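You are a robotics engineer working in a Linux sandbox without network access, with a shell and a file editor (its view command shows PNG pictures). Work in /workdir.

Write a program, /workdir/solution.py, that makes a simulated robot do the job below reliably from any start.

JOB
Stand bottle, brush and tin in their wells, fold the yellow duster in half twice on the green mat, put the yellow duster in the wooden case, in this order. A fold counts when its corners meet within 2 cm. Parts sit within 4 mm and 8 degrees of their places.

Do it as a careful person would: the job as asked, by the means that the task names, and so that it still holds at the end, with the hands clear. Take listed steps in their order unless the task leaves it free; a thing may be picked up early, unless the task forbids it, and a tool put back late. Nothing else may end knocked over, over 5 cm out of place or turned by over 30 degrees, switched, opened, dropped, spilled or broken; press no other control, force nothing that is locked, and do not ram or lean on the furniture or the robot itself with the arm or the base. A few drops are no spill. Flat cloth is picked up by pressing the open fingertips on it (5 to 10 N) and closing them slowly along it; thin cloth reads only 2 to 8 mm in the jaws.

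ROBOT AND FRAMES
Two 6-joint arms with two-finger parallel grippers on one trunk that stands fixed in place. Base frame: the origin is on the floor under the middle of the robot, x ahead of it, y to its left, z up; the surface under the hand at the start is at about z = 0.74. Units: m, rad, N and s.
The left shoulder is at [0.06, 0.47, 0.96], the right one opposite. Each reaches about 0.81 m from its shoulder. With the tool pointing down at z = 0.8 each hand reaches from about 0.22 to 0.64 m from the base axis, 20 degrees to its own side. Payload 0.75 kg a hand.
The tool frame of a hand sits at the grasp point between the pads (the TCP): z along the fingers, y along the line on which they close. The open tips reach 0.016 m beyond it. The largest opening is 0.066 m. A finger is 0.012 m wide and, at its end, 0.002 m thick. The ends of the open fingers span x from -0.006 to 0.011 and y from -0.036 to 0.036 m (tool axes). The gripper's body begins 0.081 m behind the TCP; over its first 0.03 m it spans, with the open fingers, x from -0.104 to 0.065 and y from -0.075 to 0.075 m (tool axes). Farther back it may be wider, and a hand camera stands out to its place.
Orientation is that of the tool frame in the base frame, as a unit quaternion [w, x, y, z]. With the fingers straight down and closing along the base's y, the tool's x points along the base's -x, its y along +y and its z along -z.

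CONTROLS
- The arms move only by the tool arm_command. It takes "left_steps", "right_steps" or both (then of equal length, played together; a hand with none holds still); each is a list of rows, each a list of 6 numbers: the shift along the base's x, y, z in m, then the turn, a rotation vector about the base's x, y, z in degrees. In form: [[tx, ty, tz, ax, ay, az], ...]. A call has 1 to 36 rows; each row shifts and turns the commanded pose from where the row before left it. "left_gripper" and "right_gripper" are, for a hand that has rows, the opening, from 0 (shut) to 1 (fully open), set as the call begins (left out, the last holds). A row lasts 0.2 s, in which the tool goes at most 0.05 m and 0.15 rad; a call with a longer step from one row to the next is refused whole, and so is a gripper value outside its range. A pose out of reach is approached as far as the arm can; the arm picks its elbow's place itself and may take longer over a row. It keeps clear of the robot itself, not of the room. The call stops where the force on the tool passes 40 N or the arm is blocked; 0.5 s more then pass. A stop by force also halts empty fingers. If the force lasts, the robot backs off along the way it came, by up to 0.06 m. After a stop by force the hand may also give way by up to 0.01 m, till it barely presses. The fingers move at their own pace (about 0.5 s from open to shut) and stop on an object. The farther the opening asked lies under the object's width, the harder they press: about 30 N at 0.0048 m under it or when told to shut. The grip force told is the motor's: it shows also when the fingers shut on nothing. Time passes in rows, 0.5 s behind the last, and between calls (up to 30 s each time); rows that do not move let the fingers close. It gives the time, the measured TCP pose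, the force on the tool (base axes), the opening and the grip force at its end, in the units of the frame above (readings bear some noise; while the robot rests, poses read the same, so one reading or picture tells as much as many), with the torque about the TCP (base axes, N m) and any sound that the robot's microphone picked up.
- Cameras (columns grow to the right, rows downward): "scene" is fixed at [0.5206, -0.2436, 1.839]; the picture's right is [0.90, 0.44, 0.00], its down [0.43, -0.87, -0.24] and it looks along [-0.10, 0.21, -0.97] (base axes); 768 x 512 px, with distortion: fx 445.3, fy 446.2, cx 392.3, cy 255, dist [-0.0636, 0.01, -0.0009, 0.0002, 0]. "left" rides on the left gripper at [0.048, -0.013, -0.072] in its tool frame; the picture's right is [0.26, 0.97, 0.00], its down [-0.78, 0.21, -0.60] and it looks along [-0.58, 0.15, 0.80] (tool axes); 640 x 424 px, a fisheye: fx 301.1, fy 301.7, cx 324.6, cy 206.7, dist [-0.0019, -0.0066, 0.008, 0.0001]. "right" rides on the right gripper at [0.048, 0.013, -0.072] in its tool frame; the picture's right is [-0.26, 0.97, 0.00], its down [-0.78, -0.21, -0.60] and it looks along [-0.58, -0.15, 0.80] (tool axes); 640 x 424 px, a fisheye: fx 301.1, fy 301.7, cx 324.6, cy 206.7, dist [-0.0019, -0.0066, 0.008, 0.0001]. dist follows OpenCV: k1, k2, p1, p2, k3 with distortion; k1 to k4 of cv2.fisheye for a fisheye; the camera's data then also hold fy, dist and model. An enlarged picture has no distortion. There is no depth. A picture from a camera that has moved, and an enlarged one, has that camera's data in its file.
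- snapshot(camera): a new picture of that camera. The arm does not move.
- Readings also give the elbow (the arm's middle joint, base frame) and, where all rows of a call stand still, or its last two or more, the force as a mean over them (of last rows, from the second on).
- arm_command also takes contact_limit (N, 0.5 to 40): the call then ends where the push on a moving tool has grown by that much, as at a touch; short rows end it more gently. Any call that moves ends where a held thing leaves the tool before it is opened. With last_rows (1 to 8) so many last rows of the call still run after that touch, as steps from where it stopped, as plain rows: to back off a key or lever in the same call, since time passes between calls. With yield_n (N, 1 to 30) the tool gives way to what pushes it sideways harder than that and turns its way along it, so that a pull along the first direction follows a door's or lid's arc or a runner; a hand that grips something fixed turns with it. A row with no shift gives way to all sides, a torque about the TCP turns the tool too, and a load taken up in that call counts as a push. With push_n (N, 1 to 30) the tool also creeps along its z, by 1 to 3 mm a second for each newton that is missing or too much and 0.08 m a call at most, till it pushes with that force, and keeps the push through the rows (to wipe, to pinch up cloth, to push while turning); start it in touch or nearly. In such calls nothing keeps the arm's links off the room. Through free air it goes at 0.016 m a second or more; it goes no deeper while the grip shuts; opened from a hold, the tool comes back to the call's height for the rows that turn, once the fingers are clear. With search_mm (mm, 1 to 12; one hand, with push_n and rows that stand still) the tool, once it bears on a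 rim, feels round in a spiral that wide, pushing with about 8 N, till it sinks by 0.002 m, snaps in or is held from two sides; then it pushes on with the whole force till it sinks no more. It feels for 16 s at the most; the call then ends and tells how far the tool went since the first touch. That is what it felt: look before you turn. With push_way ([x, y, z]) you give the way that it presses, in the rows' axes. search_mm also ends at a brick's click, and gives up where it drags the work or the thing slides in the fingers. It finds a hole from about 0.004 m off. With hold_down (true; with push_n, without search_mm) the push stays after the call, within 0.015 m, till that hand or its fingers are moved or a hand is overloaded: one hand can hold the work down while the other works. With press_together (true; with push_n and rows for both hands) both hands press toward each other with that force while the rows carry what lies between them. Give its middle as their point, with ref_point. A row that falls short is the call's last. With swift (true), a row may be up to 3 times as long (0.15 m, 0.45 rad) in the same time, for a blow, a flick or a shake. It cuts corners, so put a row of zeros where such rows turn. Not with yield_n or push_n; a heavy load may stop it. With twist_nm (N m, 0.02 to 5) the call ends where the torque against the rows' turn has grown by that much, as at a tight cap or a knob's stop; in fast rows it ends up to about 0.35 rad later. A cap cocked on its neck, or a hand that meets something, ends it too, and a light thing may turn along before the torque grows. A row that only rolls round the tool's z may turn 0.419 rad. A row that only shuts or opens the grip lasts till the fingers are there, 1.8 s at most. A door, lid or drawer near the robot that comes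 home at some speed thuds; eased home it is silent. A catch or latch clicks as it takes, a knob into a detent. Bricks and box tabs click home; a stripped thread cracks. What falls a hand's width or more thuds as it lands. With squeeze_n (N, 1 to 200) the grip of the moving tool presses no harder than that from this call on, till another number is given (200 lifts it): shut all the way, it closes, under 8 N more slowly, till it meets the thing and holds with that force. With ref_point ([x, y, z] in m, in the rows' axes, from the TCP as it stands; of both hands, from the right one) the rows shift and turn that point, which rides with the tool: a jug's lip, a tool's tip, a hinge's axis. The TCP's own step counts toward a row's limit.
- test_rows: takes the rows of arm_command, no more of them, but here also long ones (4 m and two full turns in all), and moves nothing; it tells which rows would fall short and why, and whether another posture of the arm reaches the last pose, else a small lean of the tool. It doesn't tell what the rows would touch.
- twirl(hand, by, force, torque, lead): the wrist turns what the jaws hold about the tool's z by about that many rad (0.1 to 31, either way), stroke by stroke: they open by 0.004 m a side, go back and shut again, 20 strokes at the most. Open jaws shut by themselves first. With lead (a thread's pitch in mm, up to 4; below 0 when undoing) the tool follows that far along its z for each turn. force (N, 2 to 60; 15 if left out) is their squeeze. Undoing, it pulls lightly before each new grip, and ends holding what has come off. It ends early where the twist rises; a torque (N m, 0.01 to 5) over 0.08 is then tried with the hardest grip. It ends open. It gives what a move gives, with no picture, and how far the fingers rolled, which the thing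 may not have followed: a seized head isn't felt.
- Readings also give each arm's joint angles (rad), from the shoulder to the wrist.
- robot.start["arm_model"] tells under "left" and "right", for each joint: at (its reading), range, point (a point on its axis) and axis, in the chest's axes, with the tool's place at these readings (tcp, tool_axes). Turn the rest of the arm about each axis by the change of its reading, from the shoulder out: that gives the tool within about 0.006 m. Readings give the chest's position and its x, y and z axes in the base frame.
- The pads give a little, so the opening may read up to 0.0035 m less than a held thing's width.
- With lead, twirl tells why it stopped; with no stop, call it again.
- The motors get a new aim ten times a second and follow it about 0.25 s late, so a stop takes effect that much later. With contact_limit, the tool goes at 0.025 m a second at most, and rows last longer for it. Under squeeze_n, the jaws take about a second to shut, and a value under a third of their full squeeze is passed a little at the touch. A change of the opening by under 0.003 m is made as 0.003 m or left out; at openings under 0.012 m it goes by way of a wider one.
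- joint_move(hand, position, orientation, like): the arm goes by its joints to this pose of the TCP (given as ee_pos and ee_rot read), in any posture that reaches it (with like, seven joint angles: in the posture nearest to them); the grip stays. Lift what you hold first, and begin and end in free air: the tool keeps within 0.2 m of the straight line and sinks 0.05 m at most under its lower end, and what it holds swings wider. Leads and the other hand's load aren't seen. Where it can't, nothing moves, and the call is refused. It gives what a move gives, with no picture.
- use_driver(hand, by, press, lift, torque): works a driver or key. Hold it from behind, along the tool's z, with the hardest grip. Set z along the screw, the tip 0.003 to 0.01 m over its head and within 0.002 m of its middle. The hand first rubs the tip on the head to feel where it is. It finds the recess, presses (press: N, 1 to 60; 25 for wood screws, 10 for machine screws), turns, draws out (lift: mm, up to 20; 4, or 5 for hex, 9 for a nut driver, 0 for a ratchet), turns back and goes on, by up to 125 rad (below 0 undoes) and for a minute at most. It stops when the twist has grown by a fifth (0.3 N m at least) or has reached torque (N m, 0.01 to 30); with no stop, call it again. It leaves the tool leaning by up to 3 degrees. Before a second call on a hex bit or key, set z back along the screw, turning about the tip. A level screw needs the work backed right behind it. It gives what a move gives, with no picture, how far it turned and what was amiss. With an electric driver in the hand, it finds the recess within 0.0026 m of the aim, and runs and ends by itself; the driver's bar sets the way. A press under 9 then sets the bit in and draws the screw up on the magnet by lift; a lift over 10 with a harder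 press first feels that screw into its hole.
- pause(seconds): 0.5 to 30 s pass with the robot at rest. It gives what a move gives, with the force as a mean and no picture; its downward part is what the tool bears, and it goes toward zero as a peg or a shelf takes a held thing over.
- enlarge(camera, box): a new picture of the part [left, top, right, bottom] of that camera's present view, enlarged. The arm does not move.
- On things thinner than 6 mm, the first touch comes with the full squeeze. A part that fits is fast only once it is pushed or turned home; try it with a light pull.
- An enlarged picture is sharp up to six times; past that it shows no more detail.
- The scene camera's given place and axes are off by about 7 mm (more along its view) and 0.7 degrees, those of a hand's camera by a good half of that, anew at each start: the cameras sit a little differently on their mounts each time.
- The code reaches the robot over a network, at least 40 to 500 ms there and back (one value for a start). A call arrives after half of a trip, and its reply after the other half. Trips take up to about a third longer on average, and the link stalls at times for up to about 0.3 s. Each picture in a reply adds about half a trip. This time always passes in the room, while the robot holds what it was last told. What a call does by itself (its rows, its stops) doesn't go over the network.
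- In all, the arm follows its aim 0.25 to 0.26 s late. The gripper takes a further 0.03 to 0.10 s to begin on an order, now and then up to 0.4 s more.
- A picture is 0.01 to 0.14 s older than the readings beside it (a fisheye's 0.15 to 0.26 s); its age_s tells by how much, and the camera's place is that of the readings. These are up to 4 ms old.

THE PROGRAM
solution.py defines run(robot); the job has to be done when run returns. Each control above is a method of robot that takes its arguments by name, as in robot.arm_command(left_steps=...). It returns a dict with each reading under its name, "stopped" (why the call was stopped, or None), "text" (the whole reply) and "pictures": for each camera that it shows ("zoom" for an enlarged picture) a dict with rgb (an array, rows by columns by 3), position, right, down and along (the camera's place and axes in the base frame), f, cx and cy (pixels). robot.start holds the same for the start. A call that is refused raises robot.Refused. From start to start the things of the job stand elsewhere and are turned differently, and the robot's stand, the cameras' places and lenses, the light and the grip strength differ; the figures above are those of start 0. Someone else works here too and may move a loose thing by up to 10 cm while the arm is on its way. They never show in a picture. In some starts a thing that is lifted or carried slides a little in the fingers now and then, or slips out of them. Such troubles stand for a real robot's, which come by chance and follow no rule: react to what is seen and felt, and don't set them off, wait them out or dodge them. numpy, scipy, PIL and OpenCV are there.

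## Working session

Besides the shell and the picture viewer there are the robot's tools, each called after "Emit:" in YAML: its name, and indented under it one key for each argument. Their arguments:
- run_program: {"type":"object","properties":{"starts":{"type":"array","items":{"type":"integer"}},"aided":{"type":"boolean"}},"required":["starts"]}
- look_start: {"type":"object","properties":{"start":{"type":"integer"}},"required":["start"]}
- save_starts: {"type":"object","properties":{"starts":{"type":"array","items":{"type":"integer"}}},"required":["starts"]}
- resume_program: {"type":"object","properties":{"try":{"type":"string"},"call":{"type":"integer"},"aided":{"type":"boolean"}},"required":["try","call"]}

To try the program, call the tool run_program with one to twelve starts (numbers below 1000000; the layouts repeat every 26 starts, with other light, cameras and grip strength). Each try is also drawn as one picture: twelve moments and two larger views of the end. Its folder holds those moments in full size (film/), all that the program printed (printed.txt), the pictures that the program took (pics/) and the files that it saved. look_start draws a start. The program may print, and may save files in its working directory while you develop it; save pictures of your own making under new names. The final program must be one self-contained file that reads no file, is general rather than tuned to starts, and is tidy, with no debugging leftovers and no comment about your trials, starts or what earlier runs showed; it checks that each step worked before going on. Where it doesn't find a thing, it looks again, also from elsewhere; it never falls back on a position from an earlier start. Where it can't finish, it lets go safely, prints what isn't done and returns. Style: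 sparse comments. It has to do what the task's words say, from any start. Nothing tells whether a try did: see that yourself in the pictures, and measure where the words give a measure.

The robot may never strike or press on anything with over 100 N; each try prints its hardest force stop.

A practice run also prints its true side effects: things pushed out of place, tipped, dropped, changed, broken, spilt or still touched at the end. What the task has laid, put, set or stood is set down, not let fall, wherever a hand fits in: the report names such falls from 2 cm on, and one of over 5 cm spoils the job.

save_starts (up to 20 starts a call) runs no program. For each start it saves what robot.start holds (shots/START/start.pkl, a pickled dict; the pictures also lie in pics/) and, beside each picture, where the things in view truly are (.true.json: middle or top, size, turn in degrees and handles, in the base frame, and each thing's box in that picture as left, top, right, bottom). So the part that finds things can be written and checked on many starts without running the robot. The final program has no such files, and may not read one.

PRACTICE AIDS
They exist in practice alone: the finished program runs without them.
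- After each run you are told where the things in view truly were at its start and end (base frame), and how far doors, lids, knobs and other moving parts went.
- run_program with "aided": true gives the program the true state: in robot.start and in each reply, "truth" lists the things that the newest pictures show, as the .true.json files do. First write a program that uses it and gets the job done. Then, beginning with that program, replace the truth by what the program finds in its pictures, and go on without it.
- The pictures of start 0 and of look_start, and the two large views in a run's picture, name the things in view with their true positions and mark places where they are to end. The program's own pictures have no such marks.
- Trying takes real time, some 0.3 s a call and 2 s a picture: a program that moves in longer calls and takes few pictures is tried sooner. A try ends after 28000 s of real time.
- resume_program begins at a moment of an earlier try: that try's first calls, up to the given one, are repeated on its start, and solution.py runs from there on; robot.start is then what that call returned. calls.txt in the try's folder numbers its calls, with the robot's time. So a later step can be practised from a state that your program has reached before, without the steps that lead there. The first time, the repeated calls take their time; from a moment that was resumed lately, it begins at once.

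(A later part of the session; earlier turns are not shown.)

View /workdir/v/a.png

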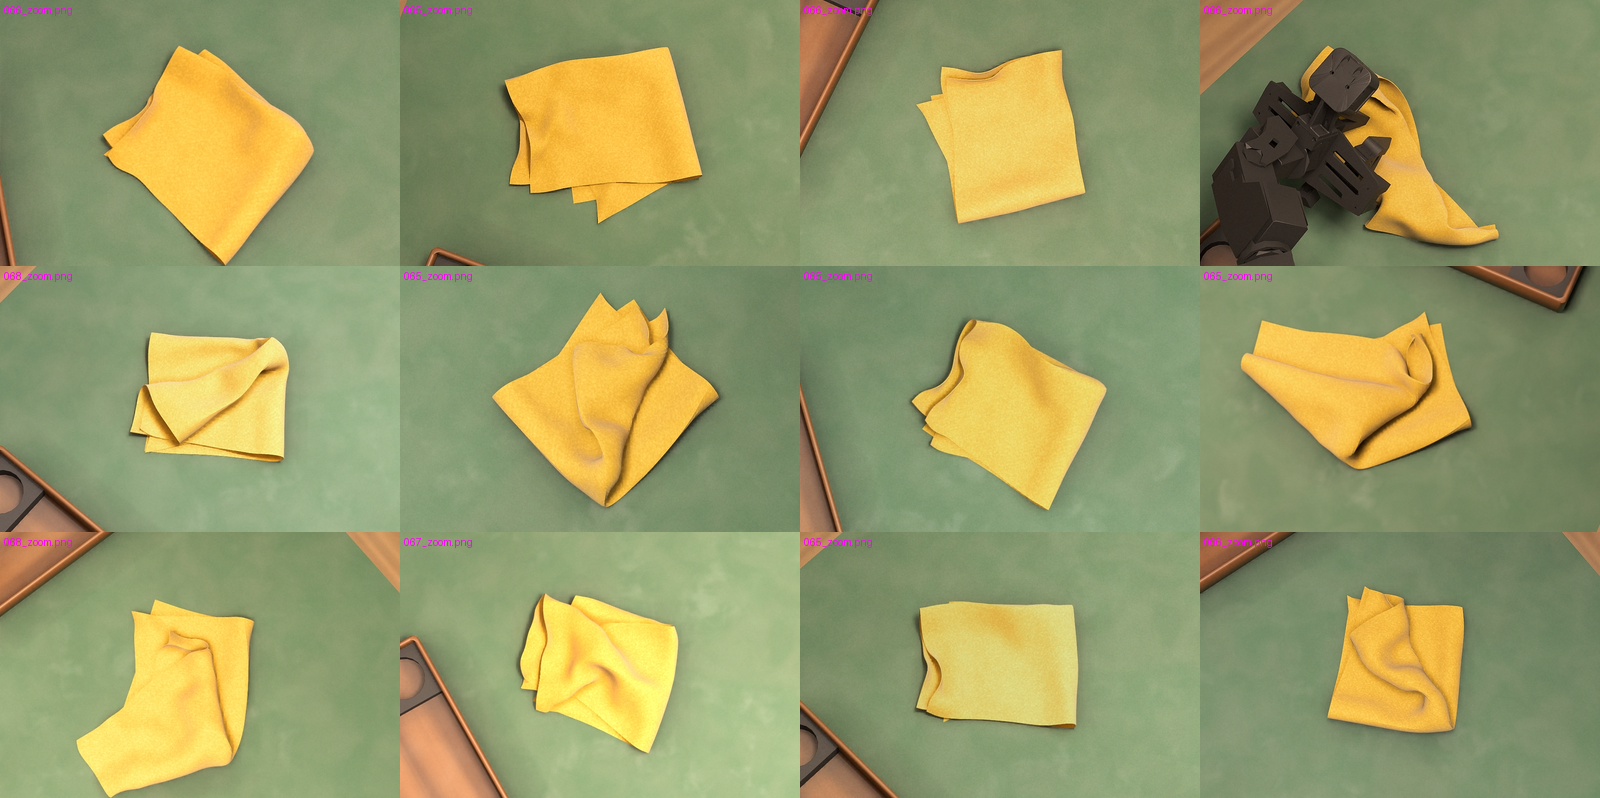

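```bash
cd /workdir && ls && wc -l src/*.py cl*.py dev.py e19.py && cat src/a_geom.py src/b_arm.py
```

```text
__pycache__
base.py
cache
cache.sh
cl.py
cl2.py
cl3.py
cl4.py
cl5.py
cl6.py
crop.py
dev.py
e1.py
e10.py
e11.py
e12.py
e13.py
e14.py
e15.py
e16.py
e17.py
e18.py
e19.py
e2.py
e3.py
e4.py
e5.py
e6.py
e7.py
e8.py
e9.py
kin.py
lg.py
lib0.py
mk.sh
mont.py
pics
runs
shots
solution.py
src
start0
t1.py
t10.py
t11.py
t12.py
t13.py
t14.py
t15.py
t16.py
t17.py
t18.py
t19.py
t2.py
t20.py
t21.py
t22.py
t23.py
t24.py
t25.py
t3.py
t4.py
t5.py
t6.py
t7.py
t8.py
t9.py
v
zm.sh
  174 src/a_geom.py
  172 src/b_arm.py
  215 src/c_fit.py
  155 src/d_survey.py
   60 cl.py
  145 cl2.py
   49 cl3.py
   53 cl4.py
   77 cl5.py
   68 cl6.py
   36 dev.py
   15 e19.py
 1219 total
import cv2
import numpy as np
from scipy.optimize import least_squares
from scipy.spatial.transform import Rotation

TABLE = 0.74
UP = np.array([0.0, 0.0, 1.0])
SHOULDER = {"left": np.array([0.06, 0.47, 0.96]), "right": np.array([0.06, -0.47, 0.96])}
UPPER_ARM, ELBOW_KINK = np.hypot(0.3, 0.06), np.arctan2(0.06, 0.3)
FOREARM, HAND = 0.3, 0.1997


class Trouble(Exception):
    """A step that could not be done."""


# ---------------------------------------------------------------- geometry

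def unit(v):
    return v / (np.linalg.norm(v, axis=-1, keepdims=True) + 1e-12)


def norm(v):
    return np.linalg.norm(v, axis=-1)


def rot(v):
    return cv2.Rodrigues(np.asarray(v, float))[0]


def rotvec(R):
    return Rotation.from_matrix(R).as_rotvec()


def rot_y(a):
    c, s = np.cos(a), np.sin(a)
    return np.array([[c, 0, s], [0, 1, 0], [-s, 0, c]])


def rot_z(a):
    c, s = np.cos(a), np.sin(a)
    return np.array([[c, -s, 0], [s, c, 0], [0, 0, 1]])


def wrap(a, period=2 * np.pi):
    return (a + period / 2) % period - period / 2


def heading(v):
    return np.arctan2(v[1], v[0])


def flat(a):
    return np.array([np.cos(a), np.sin(a), 0.0])


def at_height(p, z):
    return np.array([p[0], p[1], z])


class Pose:
    def __init__(self, p=(0, 0, 0), R=np.eye(3)):
        self.p, self.R = np.array(p, float), np.array(R, float)

    def __matmul__(self, other):
        if isinstance(other, Pose):
            return Pose(self.p + self.R @ other.p, self.R @ other.R)
        return np.asarray(other, float) @ self.R.T + self.p

    def __add__(self, shift):
        return Pose(self.p + shift, self.R)

    def __sub__(self, shift):
        return Pose(self.p - shift, self.R)

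    def inv(self):
        return Pose(-self.R.T @ self.p, self.R.T)

    def nudged(self, x):
        return Pose(self.p + x[:3], rot(x[3:6]) @ self.R)

    def gap(self, other):
        return np.r_[other.p - self.p, rotvec(other.R @ self.R.T)]

    def toward(self, other, t):
        return self.nudged(self.gap(other) * t)

    @property
    def yaw(self):
        return heading(self.R[:, 0])

    @property
    def lean(self):
        return np.arccos(np.clip(self.R[2, 2], -1, 1))


def tool_axes(yaw, tilt=0.0):
    """Fingers closing level and across the heading yaw, leaning toward it by tilt."""
    return rot_z(yaw) @ rot_y(-tilt) @ np.diag([-1.0, 1.0, -1.0])


def forward(side, q):
    R = rot_z(q[0])
    p = SHOULDER[side] + R @ rot_y(q[1]) @ [0.06, 0, 0.3]
    R = R @ rot_y(q[1] + q[2])
    p = p + R[:, 2] * FOREARM
    R = R @ rot_z(q[3]) @ rot_y(q[4]) @ rot_z(q[5])
    return Pose(p + R[:, 2] * HAND, R)


def inverse(side, pose):
    """Joint angles for a pose; out of reach, those of the stretched arm."""
    w = pose.p - pose.R[:, 2] * HAND - SHOULDER[side]
    waist, r = heading(w), np.hypot(w[0], w[1])
    bend = np.arccos(np.clip((w @ w - UPPER_ARM ** 2 - FOREARM ** 2) / (2 * UPPER_ARM * FOREARM), -1, 1))
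    lift = np.arctan2(r, w[2]) - np.arctan2(FOREARM * np.sin(bend), UPPER_ARM + FOREARM * np.cos(bend))
    M = (rot_z(waist) @ rot_y(lift + bend)).T @ pose.R
    return np.array([waist, lift - ELBOW_KINK, bend + ELBOW_KINK, np.arctan2(M[1, 2], M[0, 2]),
                     np.arccos(np.clip(M[2, 2], -1, 1)), np.arctan2(M[2, 1], -M[2, 0])])


class Picture:
    def __init__(self, data):
        self.rgb = np.asarray(data["rgb"])
        u, _, v = np.linalg.svd(np.array([data["right"], data["down"], data["along"]], float).T)
        self.told = self.pose = Pose(data["position"], u @ v)
        self.focal = np.array([data["f"], data.get("fy", data["f"])], float)
        self.middle = np.array([data["cx"], data["cy"]], float)
        self.model = data.get("model")
        self.dist = np.array(data.get("dist", np.zeros(5)), float)
        self.size = np.array(self.rgb.shape[1::-1])

    def project(self, points, pose=None):
        pose = pose or self.pose
        c = (np.asarray(points, float) - pose.p) @ pose.R
        xy, z = c[..., :2], c[..., 2:]
        if self.model == "fisheye":
            r = norm(xy)[..., None] + 1e-12
            t = np.arctan2(r, z)
            xy = xy / r * t * (1 + np.polyval(np.r_[self.dist[3::-1], 0], t * t))
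        else:
            xy = xy / np.maximum(z, 1e-3)
            if self.dist.any():
                k1, k2, p1, p2, k3 = self.dist
                r2 = (xy ** 2).sum(-1, keepdims=True)
                skew = 2 * xy * (xy @ [p2, p1])[..., None] + r2 * [p2, p1]
                xy = xy * (1 + np.polyval([k3, k2, k1, 0], np.minimum(r2, 1.5))) + skew
        return xy * self.focal + self.middle

    def rays(self, pixels):
        pixels = np.asarray(pixels, float)
        q = ((pixels - self.middle) / self.focal).reshape(-1, 1, 2)
        if self.model == "fisheye":
            q = cv2.fisheye.undistortPoints(q, np.eye(3), self.dist[:4])
        elif self.dist.any():
            q = cv2.undistortPoints(q, np.eye(3), self.dist)
        d = np.c_[q.reshape(-1, 2), np.ones(len(q))] @ self.pose.R.T
        return unit(d).reshape(pixels.shape[:-1] + (3,))

    def on_plane(self, pixels, z):
        d = self.rays(pixels)
        return self.pose.p + d * (z - self.pose.p[2]) / np.minimum(d[..., 2:], -1e-3)

    def holds(self, pixels, margin=0):
        inside = ((pixels >= margin) & (pixels <= self.size - 1 - margin)).all(-1)
        if self.model == "fisheye":
            inside &= norm(pixels - self.middle) < 315 - margin
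        return inside

    def box(self, points, margin=0):
        uv = self.project(points)
        low = np.clip(uv.min(0) - margin, 0, self.size - 24)
        high = np.clip(uv.max(0) + margin, low + 24, self.size)
        return [int(v) for v in np.r_[low, high]]


# ---------------------------------------------------------------- arms

JOINT_PLAY = np.array([0.5, 0.5, 1.0, 2.0, 2.0, 3.0]) / 1e3
FULL_OPEN = 0.066


def friction_leads(q):
    """How far the command has to lead joints that turn back, and joints that turn ahead."""
    wrist = UPPER_ARM * np.sin(q[1] + ELBOW_KINK) + FOREARM * np.sin(q[1] + q[2])
    hand = HAND * (np.sin(q[1] + q[2]) * np.cos(q[4]) + np.cos(q[1] + q[2]) * np.sin(q[4]) * np.cos(q[3]))
    return np.array([[-2.0, -3 - 74 * wrist - 23 * hand, -14.0, -3.0, -3.5, -3.5],
                     [1.5, 9 - 26 * wrist - 25 * hand, -1.0, 3.0, 3.5, 3.0]]) / 1e3


def slack(q):
    """How far a posture is from the stretched arm, the straight wrist and the joints' ends (rad)."""
    return min(q[2] - 0.5, 2.9 - q[2], q[4] - 0.3, 2.1 - q[4], 2.9 - abs(q[3]), 2.9 - abs(q[5]), 1.15 - q[1])


class Arm:
    """One arm. Poses and joint angles are the true ones: the readings corrected by the surveyed offsets."""

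    def __init__(self, rig, side):
        self.rig, self.side = rig, side
        self.sign = 1 if side == "left" else -1
        self.offsets, self.mount_error = np.zeros(6), np.zeros(6)
        self.mount = self.read.inv() @ Picture(rig.state["pictures"][side]).told
        self.way, self.learned = np.zeros(6), np.zeros((2, 6))
        self.command, self.q = self.read, self.joints

    def reading(self, name):
        return self.rig.state[f"{self.side}_{name}"]

    @property
    def read(self):
        w, x, y, z = self.reading("ee_rot")
        return Pose(self.reading("ee_pos"), Rotation.from_quat([x, y, z, w]).as_matrix())

    @property
    def joints(self):
        return inverse(self.side, self.read) + self.offsets

    @property
    def pose(self):
        return forward(self.side, self.joints)

    @property
    def aim(self):
        return forward(self.side, self.q)

    @property
    def width(self):
        return self.reading("grip_width")

    @property
    def camera(self):
        return self.mount.nudged(self.mount_error)

    def rebase(self, learn=True):
        """Take up the path from where the arm has got to; a free arm also shows its friction."""
        self.q = self.joints
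        lead = inverse(self.side, self.command) + self.offsets - self.q
        back, ahead = friction_leads(self.q) + self.learned
        way = 2 * (lead - back) / np.maximum(ahead - back, 1e-3) - 1
        if learn:
            way = np.where(np.abs(self.way) == 1, self.way * 2, way)
            self.learned += [(way < -1) * (lead - back), (way > 1) * (lead - ahead)]
            overlap = np.maximum(np.diff(friction_leads(self.q) + self.learned, axis=0)[0] * -1 + 1e-3, 0)
            self.learned += [-overlap * (way > 1), overlap * (way < -1)]
        self.way = np.clip(way, -1, 1)

    def resync(self):
        self.command = self.read
        self.learned[:] = 0
        self.rebase(learn=False)

    def commands(self, path):
        out = []
        for q in path:
            self.way = np.clip(self.way + (q - self.q) / JOINT_PLAY, -1, 1)
            self.q = q
            back, ahead = friction_leads(q) + self.learned
            out.append(forward(self.side, q - self.offsets + back + (ahead - back) * (self.way + 1) / 2))
        return out

    def line(self, poses, step=0.04):
        """Joint path along straight lines through the poses."""
        path, last = [], self.aim
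        for pose in poses:
            gap = last.gap(pose)
            n = int(max(norm(gap[:3]) / step, norm(gap[3:]) / min(0.12, 6 * step))) + 1
            path += [inverse(self.side, last.nudged(gap * (i + 1) / n)) for i in range(n)]
            last = pose
        return path

    def swing(self, pose, step=0.04):
        """Joint path straight through joint space."""
        goal = inverse(self.side, pose)
        fine = [forward(self.side, q) for q in np.linspace(self.q, goal, 9)]
        gaps = np.array([a.gap(b) for a, b in zip(fine, fine[1:])])
        n = int(8 * max(norm(gaps[:, :3]).max() / step, norm(gaps[:, 3:]).max() / min(0.13, 4 * step))) + 1
        return list(np.linspace(self.q, goal, n + 1)[1:])

    def follow(self, poses, step=0.04, free=True, **options):
        if free:
            self.rebase()
        return self.rig.play({self: self.line(poses, step)}, **options)

    def settle(self, pose, within=0.001, tries=4):
        for _ in range(tries):
            gap = self.pose.gap(pose)
            if norm(gap[:3]) < within and norm(gap[3:]) < 0.012:
                break
            self.follow([pose], 0.01)

    def grip(self, width, rows=1, **options):
        return self.rig.play({self: [self.q] * rows}, grips={self: width}, **options)

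    def look(self, points=None):
        """A picture from this hand, enlarged on the points if there are any."""
        pic = Picture(self.rig.robot.snapshot(camera=self.side)["pictures"][self.side])
        pic.q = inverse(self.side, pic.told @ self.mount.inv())
        pic.tool = forward(self.side, pic.q + self.offsets)
        pic.pose = pic.tool @ self.camera
        return pic


class Rig:
    def __init__(self, robot):
        self.robot, self.state = robot, robot.start
        self.left, self.right = self.arms = Arm(self, "left"), Arm(self, "right")
        self.overview = Picture(robot.start["pictures"]["scene"])

    def play(self, paths, grips=None, rest=0, **options):
        """Run joint paths side by side; returns why they were stopped, or None."""
        n = max(len(path) for path in paths.values()) + rest
        poses = {arm: arm.commands(path + path[-1:] * (n - len(path))) for arm, path in paths.items()}
        rows = {arm: [] for arm in paths}
        for i in range(n):
            gaps = {arm: arm.command.gap(poses[arm][i]) for arm in paths}
            parts = int(max(max(norm(g[:3]) / 0.049, norm(g[3:]) / 0.147) for g in gaps.values())) + 1
            for arm, g in gaps.items():
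                rows[arm] += [[round(float(v) / parts, 7) for v in np.r_[g[:3], np.degrees(g[3:])]]] * parts
                arm.command = poses[arm][i]
        options.update({arm.side + "_gripper": float(np.clip(w / FULL_OPEN, 0, 1)) for arm, w in (grips or {}).items()})
        for i in range(0, len(next(iter(rows.values()))), 36):
            self.state = self.robot.arm_command(**{a.side + "_steps": r[i:i + 36] for a, r in rows.items()}, **options)
            if self.state["stopped"]:
                for arm in paths:
                    arm.resync()
                return self.state["stopped"]
        return None

    def travel(self, goals, step=0.04, **options):
        for arm in goals:
            arm.rebase()
        return self.play({arm: arm.swing(pose, step) for arm, pose in goals.items()}, **options)

    def park(self, *arms, **options):
        return self.travel({a: Pose([0.24, a.sign * 0.66, 1.0], tool_axes(a.sign * 0.3)) for a in arms or self.arms},
                           **options)

    def look(self, points=None):
        """A picture from the scene camera, enlarged on the points if there are any."""
        if points is None:
            pic = Picture(self.robot.snapshot(camera="scene")["pictures"]["scene"])
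        else:
            pic = Picture(self.robot.enlarge(camera="scene", box=self.overview.box(points, 3))["pictures"]["zoom"])
        pic.pose = self.overview.pose
        return pic
```

```bash
cd /workdir && cat src/c_fit.py src/d_survey.py dev.py mk.sh
```

```text
# ---------------------------------------------------------------- fitting shapes to pictures

def tones(rgb):
    """Log red/green, log green/blue and log brightness."""
    v = np.log(np.asarray(rgb, np.float32) + 6)
    return np.stack([v[..., 0] - v[..., 1], v[..., 1] - v[..., 2], v.mean(-1)], -1)


def sample(image, pixels):
    uv = np.asarray(pixels, np.float32)
    grid = uv.reshape(len(uv), -1, 2)
    out = cv2.remap(image, grid[..., 0], grid[..., 1], cv2.INTER_LINEAR, borderMode=cv2.BORDER_REPLICATE)
    return out.reshape(uv.shape[:-1] + image.shape[2:])


class Edges:
    """Points on a shape's edges, with their direction, a way into the shape and the tone step to expect."""

    def __init__(self):
        self.parts = []

    def add(self, points, along, inward, step, keep=True):
        rows = np.hstack([np.broadcast_to(v, points.shape) for v in (points, along, inward, step)])
        self.parts.append(rows[np.broadcast_to(keep, len(rows))])

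    def table(self):
        return np.vstack(self.parts).reshape(-1, 4, 3).transpose(1, 0, 2)


class Fit:
    def __init__(self, pose, info, share, count, error):
        self.pose, self.info, self.share, self.count, self.error = pose, info, share, count, error


def seen_edges(pic, shape, pose, hidden):
    points, along, inward, step = shape(pose.inv() @ pic.pose.p).table()
    uv = pic.project(pose @ points)
    t = unit(pic.project(pose @ (points + 1e-4 * along)) - uv)
    n = t[:, ::-1] * [-1, 1]
    n *= np.sign(((pic.project(pose @ (points + 1e-4 * inward)) - uv) * n).sum(1))[:, None]
    keep = pic.holds(uv, 4) & ((pose @ points - pic.pose.p) @ pic.pose.R[:, 2] > 0.01)
    if hidden is not None:
        keep &= sample(hidden, uv) == 0
    return points[keep], uv[keep], n[keep], step[keep]


def pixel_slopes(pic, pose, points, uv, spread):
    return np.stack([pic.project(pose.nudged(s * 1e-3) @ points) - uv for s in spread.T], -1) * 1e3


def search_shape(pic, shape, pose, spread, hidden):
    """Cross-entropy search, coarse to fine, for the pose whose edges show the expected contrast."""
    rng = np.random.default_rng(0)
    k = spread.shape[1]
    mean, cov = np.zeros(k), np.eye(k)
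    for _ in range(7):
        at = pose.nudged(spread @ mean)
        points, uv, n, step = seen_edges(pic, shape, at, hidden)
        if len(points) < 12:
            break
        few = slice(None, None, len(points) // 160 + 1)
        points, uv, n, step = points[few], uv[few], n[few], step[few]
        slopes = pixel_slopes(pic, at, points, uv, spread)
        tries = rng.multivariate_normal(np.zeros(k), cov, 900)
        moves = np.einsum("ijk,mk->mij", slopes, tries)
        scale = np.clip(0.5 * np.sqrt(((moves * n).sum(-1) ** 2).mean()), 1.5, 12)
        image = tones(cv2.GaussianBlur(pic.rgb, (0, 0), scale / 2))
        contrast = sample(image, uv + moves + scale * n) - sample(image, uv + moves - scale * n)
        score = np.clip((contrast * step).sum(-1), -0.3, 1).mean(1) - 0.002 * ((tries + mean) ** 2).sum(1)
        best = tries[np.argsort(-score)[:40]]
        mean, cov = mean + best.mean(0), 0.8 * np.cov(best.T).reshape(k, k) + 0.12 * cov
    return mean


def match_edges(image, uv, n, step, reach):
    """Offset along each normal of the nearest edge with the expected tone step; NaN where there is none."""
    s = np.arange(-reach - 2, reach + 2.25, 0.5)
    line = uv[:, None] + s[:, None] * n[:, None]
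    side = n[:, None, ::-1] * [-1, 1]
    rgb = sum(sample(image, line + d * side) for d in (-1.5, -0.5, 0.5, 1.5)) / 4
    tone = (tones(rgb) * step[:, None]).sum(-1)
    contrast = tone[:, 8:] - tone[:, :-8]
    slope = norm(rgb[:, 6:-2] - rgb[:, 2:-6])
    s = s[4:-4]
    peak = (slope[:, 1:-1] >= slope[:, :-2]) & (slope[:, 1:-1] > slope[:, 2:]) & (contrast[:, 1:-1] > 0.35)
    worth = np.minimum(contrast, 1.5) * np.sqrt(slope) * np.exp(-0.7 * (s / reach) ** 2)
    i, rows = np.where(peak, worth[:, 1:-1], -1).argmax(1) + 1, np.arange(len(uv))
    a, b, c = slope[rows, i - 1], slope[rows, i], slope[rows, i + 1]
    return np.where(peak.any(1), s[i] + 0.25 * (c - a) / np.maximum(2 * b - a - c, 1e-6), np.nan)


def fit_shape(pic, shape, pose, spread, hidden=None, search=True):
    """Fit a shape to a picture. The columns of spread are the likely shifts and turns of its pose."""
    spread = np.diag(spread) if np.ndim(spread) == 1 else spread
    spread = spread[:, norm(spread.T) > 0]
    u = search_shape(pic, shape, pose, spread, hidden) if search else np.zeros(spread.shape[1])
    image = cv2.GaussianBlur(pic.rgb.astype(np.float32), (0, 0), 0.7)
    for reach in (6, 4, 3, 2.5):
        at = pose.nudged(spread @ u)
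        points, uv, n, step = seen_edges(pic, shape, at, hidden)
        offset = match_edges(image, uv, n, step, reach) if len(points) else np.zeros(0)
        found = np.isfinite(offset)
        if found.sum() < 8:
            return Fit(pose, np.zeros((6, 6)), 0.0, 0, np.inf)
        full = np.einsum("ijk,ij->ik", pixel_slopes(pic, at, points, uv, np.eye(6) * 0.01), n)[found] * 100
        slopes, offset, du = full @ spread, offset[found], np.zeros(len(u))
        for width in np.array([1, 0.6, 0.4, 0.3]) * reach:
            weight = 0.25 / (1 + ((offset - slopes @ du) / width) ** 2) ** 2
            normal = slopes.T @ (slopes * weight[:, None]) + np.eye(len(u))
            du = np.linalg.solve(normal, slopes.T @ (weight * offset) - u)
        u = u + du
    left = np.abs(offset - slopes @ du)
    good = left < 1.5
    return Fit(pose.nudged(spread @ u), full.T @ (full * weight[:, None]), good.sum() / len(points),
               int(good.sum()), np.sqrt(np.mean(np.minimum(left, 1.5) ** 2)))


def sway(pic, pose, shift, turn):
    """The spread of a shape's seeming pose that comes from an uncertain camera."""
    spread = np.diag([shift] * 3 + [turn] * 3)
    spread[:3, 3:] = turn * np.cross(np.eye(3), pose.p - pic.pose.p).T
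    return spread


# ---------------------------------------------------------------- shapes of the case and the parts

CASE_HALF, CASE_HIGH, WALL, FLOOR = np.array([0.13, 0.105]), 0.028, 0.006, 0.005
INSERT_X, INSERT_TOP = 0.0672, 0.019
WELL_X = 0.097
WELL_Y = {"bottle": 0.0735, "brush": 0.0019, "tin": -0.0716}
PLAY = 0.0013
BOTTLE_R, TIN_R = 0.016, 0.02
BRUSH_HALF = np.array([0.04, 0.015])

WOOD_ON_MAT = np.array([3.0, 0, 0])
FOAM_ON_WOOD = np.array([-3.0, -2.5, -0.4])
LIGHTER = np.array([0, 0, 4.0])


def ring(radius, z, n=40):
    a = np.arange(n) * 2 * np.pi / n
    out = np.c_[np.cos(a), np.sin(a), 0 * a]
    return out * radius + UP * z, np.cross(UP, out), out


def rectangle(half, z, gap=0.004, trim=0.003):
    rows = []
    for k in range(4):
        out, along = flat(k * np.pi / 2), flat((k + 1) * np.pi / 2)
        length = half[1 - k % 2] - trim
        for s in np.linspace(-length, length, int(2 * length / gap) + 1):
            rows.append([out * half[k % 2] + along * s + UP * z, along, out])
    return np.array(rows).transpose(1, 0, 2)


def grazing(eye, points, along, out, radius):
    """The outline of a rounded edge whose axis runs through the points."""
    n = unit(np.cross(along, points - eye))
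    n *= np.sign((n * out).sum(1))[:, None]
    return points + radius * n, n


RIM = rectangle(CASE_HALF - WALL / 2, CASE_HIGH - WALL / 2, 0.006, 0.008)
FOOT = rectangle(CASE_HALF - WALL / 2, WALL / 2, 0.006, 0.008)
INSERT_HALF = np.array([(CASE_HALF[0] - WALL - INSERT_X) / 2, CASE_HALF[1] - WALL])
INSERT = rectangle(INSERT_HALF, INSERT_TOP, 0.003)
WELL_RIMS = {"bottle": ring(BOTTLE_R + PLAY, INSERT_TOP), "tin": ring(TIN_R + PLAY, INSERT_TOP, 48),
             "brush": rectangle(BRUSH_HALF[::-1] + PLAY, INSERT_TOP, 0.003)}


def facing(eye, points, out):
    return (unit(eye - points) * out).sum(1)


def case_shape(eye, filled=()):
    edges = Edges()
    points, along, out = RIM
    outline, n = grazing(eye, points, along, out, WALL / 2)
    edges.add(outline, along, -n, WOOD_ON_MAT, facing(eye, outline, out) < -0.02)
    points, along, out = FOOT
    edges.add(grazing(eye, points, along, -UP, WALL / 2)[0], along, UP, WOOD_ON_MAT, facing(eye, points, out) > 0.1)

    def at_level(points, z):
        return points + (eye - points) * ((z - points[:, 2]) / (eye[2] - points[:, 2]))[:, None]

    def over_rim(points):
        return (np.abs(at_level(points, CASE_HIGH - 0.001)[:, :2]) < CASE_HALF - WALL + 1e-4).all(1)

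    points, along, out = INSERT
    points = points + [INSERT_X + INSERT_HALF[0], 0, 0]
    front = (out[:, 0] < -0.5) & (facing(eye, points, out) > 0)
    edges.add(points, along, -out, FOAM_ON_WOOD, ~front & over_rim(points))
    edges.add(points, along, -out, LIGHTER, front & (facing(eye, points, out) > 0.2) & over_rim(points))
    points = points - UP * (INSERT_TOP - FLOOR)
    edges.add(points, along, UP, FOAM_ON_WOOD, front & over_rim(points))

    for name, (points, along, out) in WELL_RIMS.items():
        if name in filled:
            continue
        middle = np.array([WELL_X, WELL_Y[name], 0])

        def within(p):
            if name == "brush":
                return (np.abs(p - middle)[:, :2] < BRUSH_HALF[::-1] + PLAY).all(1)
            return norm((p - middle)[:, :2]) < norm(points[0, :2])

        top = points + middle
        low = top - UP * (INSERT_TOP - FLOOR)
        on_floor = within(at_level(top, FLOOR))
        edges.add(top, along, out, FOAM_ON_WOOD, on_floor & over_rim(top))
        edges.add(top, along, out, LIGHTER, ~on_floor & (np.abs(facing(eye, top, out)) > 0.2) & over_rim(top))
        edges.add(low, along, out, FOAM_ON_WOOD, within(at_level(low, INSERT_TOP)) & over_rim(low))
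    return edges


# ---------------------------------------------------------------- finding the case, and surveying the robot on it

def corners_of(middle, half):
    signs = np.array([[a, b, c] for a in (-1, 1) for b in (-1, 1) for c in (-1, 1)])
    return np.asarray(middle, float) + signs * half


class TopView:
    """A picture redrawn on a level plane; rows run along x, columns along y."""

    def __init__(self, pic, low, high, z, cell):
        self.low, self.z, self.cell = np.array(low[:2], float), z, cell
        x, y = np.meshgrid(np.arange(low[0], high[0], cell), np.arange(low[1], high[1], cell), indexing="ij")
        self.points = np.stack([x, y, 0 * x + z], -1)
        self.pixels = pic.project(self.points)
        self.seen = pic.holds(self.pixels) & ((self.points - pic.pose.p) @ pic.pose.R[:, 2] > 0)
        self.rgb = sample(pic.rgb, self.pixels)

    def point(self, column, row):
        return np.r_[self.low + self.cell * np.array([row, column]), self.z]


def case_guesses(pic):
    view = TopView(pic, [0.1, -0.5], [0.9, 0.6], TABLE + INSERT_TOP, 0.004)
    red, warm, _ = tones(cv2.GaussianBlur(view.rgb, (0, 0), 0.7)).transpose(2, 0, 1)
    green = np.clip((0.1 - red) / 0.12, 0, 1)
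    wood = np.clip((red + warm - 0.42) / 0.2, 0, 1) * np.clip((red - 0.15) / 0.1, 0, 1)
    foam = (1 - green) * np.clip((0.62 - red - warm) / 0.15, 0, 1)
    x, y = np.mgrid[-46:47, -46:47] * view.cell
    found = []
    for yaw in np.radians(np.arange(0, 360, 10)):
        u, v = x * np.cos(yaw) + y * np.sin(yaw), y * np.cos(yaw) - x * np.sin(yaw)
        out = np.maximum(np.abs(u) - CASE_HALF[0], np.abs(v) - CASE_HALF[1])
        holes = (np.abs(u - WELL_X) < 0.019) & (np.abs(v) < 0.092)
        zones = [(green, (out > 0.005) & (out < 0.02)), (wood, (out < -0.008) & (u < INSERT_X - 0.006)),
                 (foam, (out < -WALL) & (u > INSERT_X) & ~holes)]
        score = sum(cv2.filter2D(m * view.seen, -1, (z / z.sum()).astype(np.float32), borderType=0) for m, z in zones)
        _, best, _, at = cv2.minMaxLoc(score)
        found.append((best, Pose(at_height(view.point(*at), TABLE), rot_z(yaw))))
    return [pose for _, pose in sorted(found, key=lambda f: -f[0])[:4]]


def level_spread(shift, turn):
    return np.array([shift, shift, 0, 0, 0, turn])


def finger_shape(eye):
    edges = Edges()
    lines = [([5.9, 28.1, 3], [-11.5, 32.9, -45], 22, [1, 0, 0]), ([14, 30.7, 3], [19.7, 42.7, -25], 22, [-1, 0, 0]),
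             ([5.9, 28.1, 3], [14, 28.1, 3], 8, [0, 0, -1])]
    for mirror in ([1e-3, 1e-3, 1e-3], [1e-3, -1e-3, 1e-3]):
        for a, b, n, inward in lines:
            points = np.linspace(a, b, n + 2)[1:-1] * mirror
            edges.add(points, unit(points[1] - points[0]), inward, -0.6 * LIGHTER)
    return edges


def finger_mask(pic, width, grow=0.002):
    """Where the fingers hide the view of their hand's camera."""
    mask = np.zeros(pic.rgb.shape[:2], np.uint8)
    blade = np.array([[-1.5, 0, 16], [8.5, 0, 16], [8.5, 2, 16], [-17, 0, -58], [-17, 25, -58], [19, 0, -40],
                      [19, 22, -40]]) / 1e3
    root = corners_of([0.009, 0.015, -0.053], [0.026, 0.012, 0.008])
    for mirror in ([1, 1, 1], [1, -1, 1]):
        for part in (blade, root):
            points = (part + [0, width / 2, 0]) * mirror
            points = (points[:, None] + corners_of([0, 0, 0], grow)).reshape(-1, 3)
            hull = cv2.convexHull(np.clip(pic.project(pic.tool @ points), -3e3, 3e3).astype(np.int32))
            cv2.fillConvexPoly(mask, hull, 255)
    return mask


class Survey:
    """Joint offsets, camera mounts and the case's place, adjusted together to all sights of the case."""

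    SPREAD = np.r_[([0.015, 0.008, 0.008, 0.04, 0.02, 0.03] + [0.003] * 3 + [0.005] * 3) * 2,
                   [0.005] * 3, [0.008] * 3, 0.05, 0.05, 0.2]

    def __init__(self, rig, case):
        self.rig, self.first, self.case = rig, case, case
        self.sights, self.u = [], np.zeros(len(self.SPREAD))

    def add(self, pic, fit, arm=None, fingers=False):
        axes = np.kron(np.eye(2), pic.pose.R)
        doubt = np.linalg.inv(axes.T @ fit.info @ axes + np.eye(6)) + np.diag([0.0005] * 3 + [0.001] * 3) ** 2
        weights = np.linalg.cholesky(np.linalg.inv(doubt)).T
        self.sights.append((arm, arm and pic.q, fingers, pic.pose.inv() @ fit.pose, weights))

    def unpack(self, u):
        x = u * self.SPREAD
        return ({arm: x[12 * i:12 * i + 12] for i, arm in enumerate(self.rig.arms)},
                self.rig.overview.told.nudged(x[24:30]), self.first.nudged(np.r_[x[30:32], 0, 0, 0, x[32]]))

    def misfit(self, u):
        errors, overview, case = self.unpack(u)
        out = [u]
        for arm, q, fingers, seen, weights in self.sights:
            camera = arm.mount.nudged(errors[arm][6:]) if arm else overview
            if arm and not fingers:
                camera = forward(arm.side, q + errors[arm][:6]) @ camera
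            out.append(weights @ seen.gap(camera.inv() @ (Pose() if fingers else case)))
        return np.concatenate(out)

    def solve(self):
        self.u = least_squares(self.misfit, self.u, loss="soft_l1", f_scale=2.5, max_nfev=12).x
        errors, self.rig.overview.pose, self.case = self.unpack(self.u)
        for arm, x in errors.items():
            arm.q = arm.q + x[:6] - arm.offsets
            arm.offsets, arm.mount_error = x[:6], x[6:]

    def views(self, arm, count=5):
        """Reachable poses, as unlike as can be, from which the hand sees the case."""
        rng = np.random.default_rng(0)
        options = []
        for _ in range(700):
            axes = tool_axes(rng.uniform(-1.7, 1.7), rng.uniform(-0.15, 0.5)) @ rot_z(rng.uniform(-0.3, 0.3))
            sight = axes @ arm.mount.R @ unit(np.array([0, -0.33, 1]))
            eye = self.case @ [0.02, 0, 0] + rng.uniform(-0.04, 0.04, 3) * [1, 1, 0]
            eye = eye + sight * rng.uniform(0.21, 0.3) / min(sight[2], -0.1)
            pose = Pose(eye - axes @ arm.mount.p, axes)
            q = inverse(arm.side, pose)
            if slack(q) > 0.1 and pose.p[2] > TABLE + 0.14 and pose.p[0] > 0.27 and sight[2] < -0.55:
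                options.append(q)
        options, chosen = np.array(options), []
        while len(options) and len(chosen) < count:
            others = np.array(chosen or [options.mean(0)])
            chosen.append(options[norm(options[:, None] - others).min(1).argmax()])
        return [forward(arm.side, q) for q in sorted(chosen, key=lambda q: q[5])]

    def run(self):
        pic = self.rig.look(self.case @ corners_of([0, 0, 0.015], [0.15, 0.12, 0.015]))
        fit = fit_shape(pic, case_shape, self.case, sway(pic, self.case, 0.005, 0.008))
        if fit.share > 0.4:
            self.add(pic, fit)
        for arm in self.rig.arms[::-1]:
            for pose in self.views(arm):
                self.rig.travel({arm: pose}, rest=1)
                pic = arm.look()
                fit = fit_shape(pic, case_shape, self.case, sway(pic, self.case, 0.008, 0.045), finger_mask(pic, arm.width))
                if fit.share > 0.55 and fit.count > 150:
                    self.add(pic, fit, arm)
                fit = fit_shape(pic, finger_shape, pic.tool, sway(pic, pic.tool, 0.003, 0.004))
                if fit.share > 0.8:
                    self.add(pic, fit, arm, fingers=True)
            self.solve()
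            self.rig.park(arm)


def find_case(rig):
    pic = rig.look()
    fits = [fit_shape(pic, case_shape, pose, level_spread(0.008, 0.08)) for pose in case_guesses(pic)]
    best = max(fits, key=lambda fit: fit.share)
    return best.pose if best.share > 0.4 else None
import os, builtins
def print(*a):
    if '/runs/' in os.getcwd():
        with open('log.txt','a') as f: builtins.print(*a,file=f)
    else: builtins.print(*a)
START=int(os.getcwd().split('start')[-1]) if '/runs/' in os.getcwd() else 0
np.set_printoptions(precision=3,suppress=True,linewidth=200)
import pickle, json
def dump(tag,arm,goal=None):
    r=arm.pose; s=''
    if goal is not None: g=goal.gap(r); s=f'err {np.round(g[:3]*1e3,1)} {np.round(np.degrees(g[3:]),1)}'
    print(tag,arm.side[0],'t',arm.rig.state['t'],r.p.round(4),s,'F',arm.reading('force'),'w',arm.width,arm.rig.state['stopped'] or '')
def thing(r,name,key='centre'):
    return next((t for t in r['truth'] if t['name']==name and key in t),None)
def cube(c,r):
    return np.array(c)+np.array([[a,b,d] for a in(-1,1) for b in(-1,1) for d in(-1,1)])*r
def load(path):
    p=json.load(open(path+'.json')); p['rgb']=cv2.imread(path+'.png')[...,::-1].copy(); return Picture(p)
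def save_state(rig,case,name='state.pkl',**more):
    o=rig.overview
    pickle.dump(dict(arms=[(a.offsets,a.mount_error,a.mount.p,a.mount.R) for a in rig.arms],case=(case.p,case.R),view=(o.pose.p,o.pose.R),start=rig.robot.start,**more),open(name,'wb'))
def restore(robot,path):
    d=pickle.load(open(path,'rb')); now=robot.start; robot.start=d['start']; rig=Rig(robot); robot.start=now
    rig.state=robot.pause(seconds=.5)
    for a,(o,m,p,R) in zip(rig.arms,d['arms']):
        a.offsets,a.mount_error,a.mount=o,m,Pose(p,R); a.resync()
    rig.overview.pose=Pose(*d['view'])
    return rig,Pose(*d['case']),d
def surveyed(robot):
    rig=Rig(robot); rig.park(); f=f'/workdir/cache/{START}.pkl'
    if os.path.exists(f):
        d=pickle.load(open(f,'rb'))
        for a,(o,m,p,R) in zip(rig.arms,d['arms']):
            a.q=a.q+o-a.offsets; a.offsets,a.mount_error=o,m
        rig.overview.pose=Pose(*d['view']); return rig,Pose(*d['case'])
    sv=Survey(rig,find_case(rig)); sv.run(); save_state(rig,sv.case); return rig,sv.case
#!/bin/bash
cd /workdir; cat src/[a-y]_*.py dev.py "$1" > solution.py; python3 -m py_compile solution.py
```

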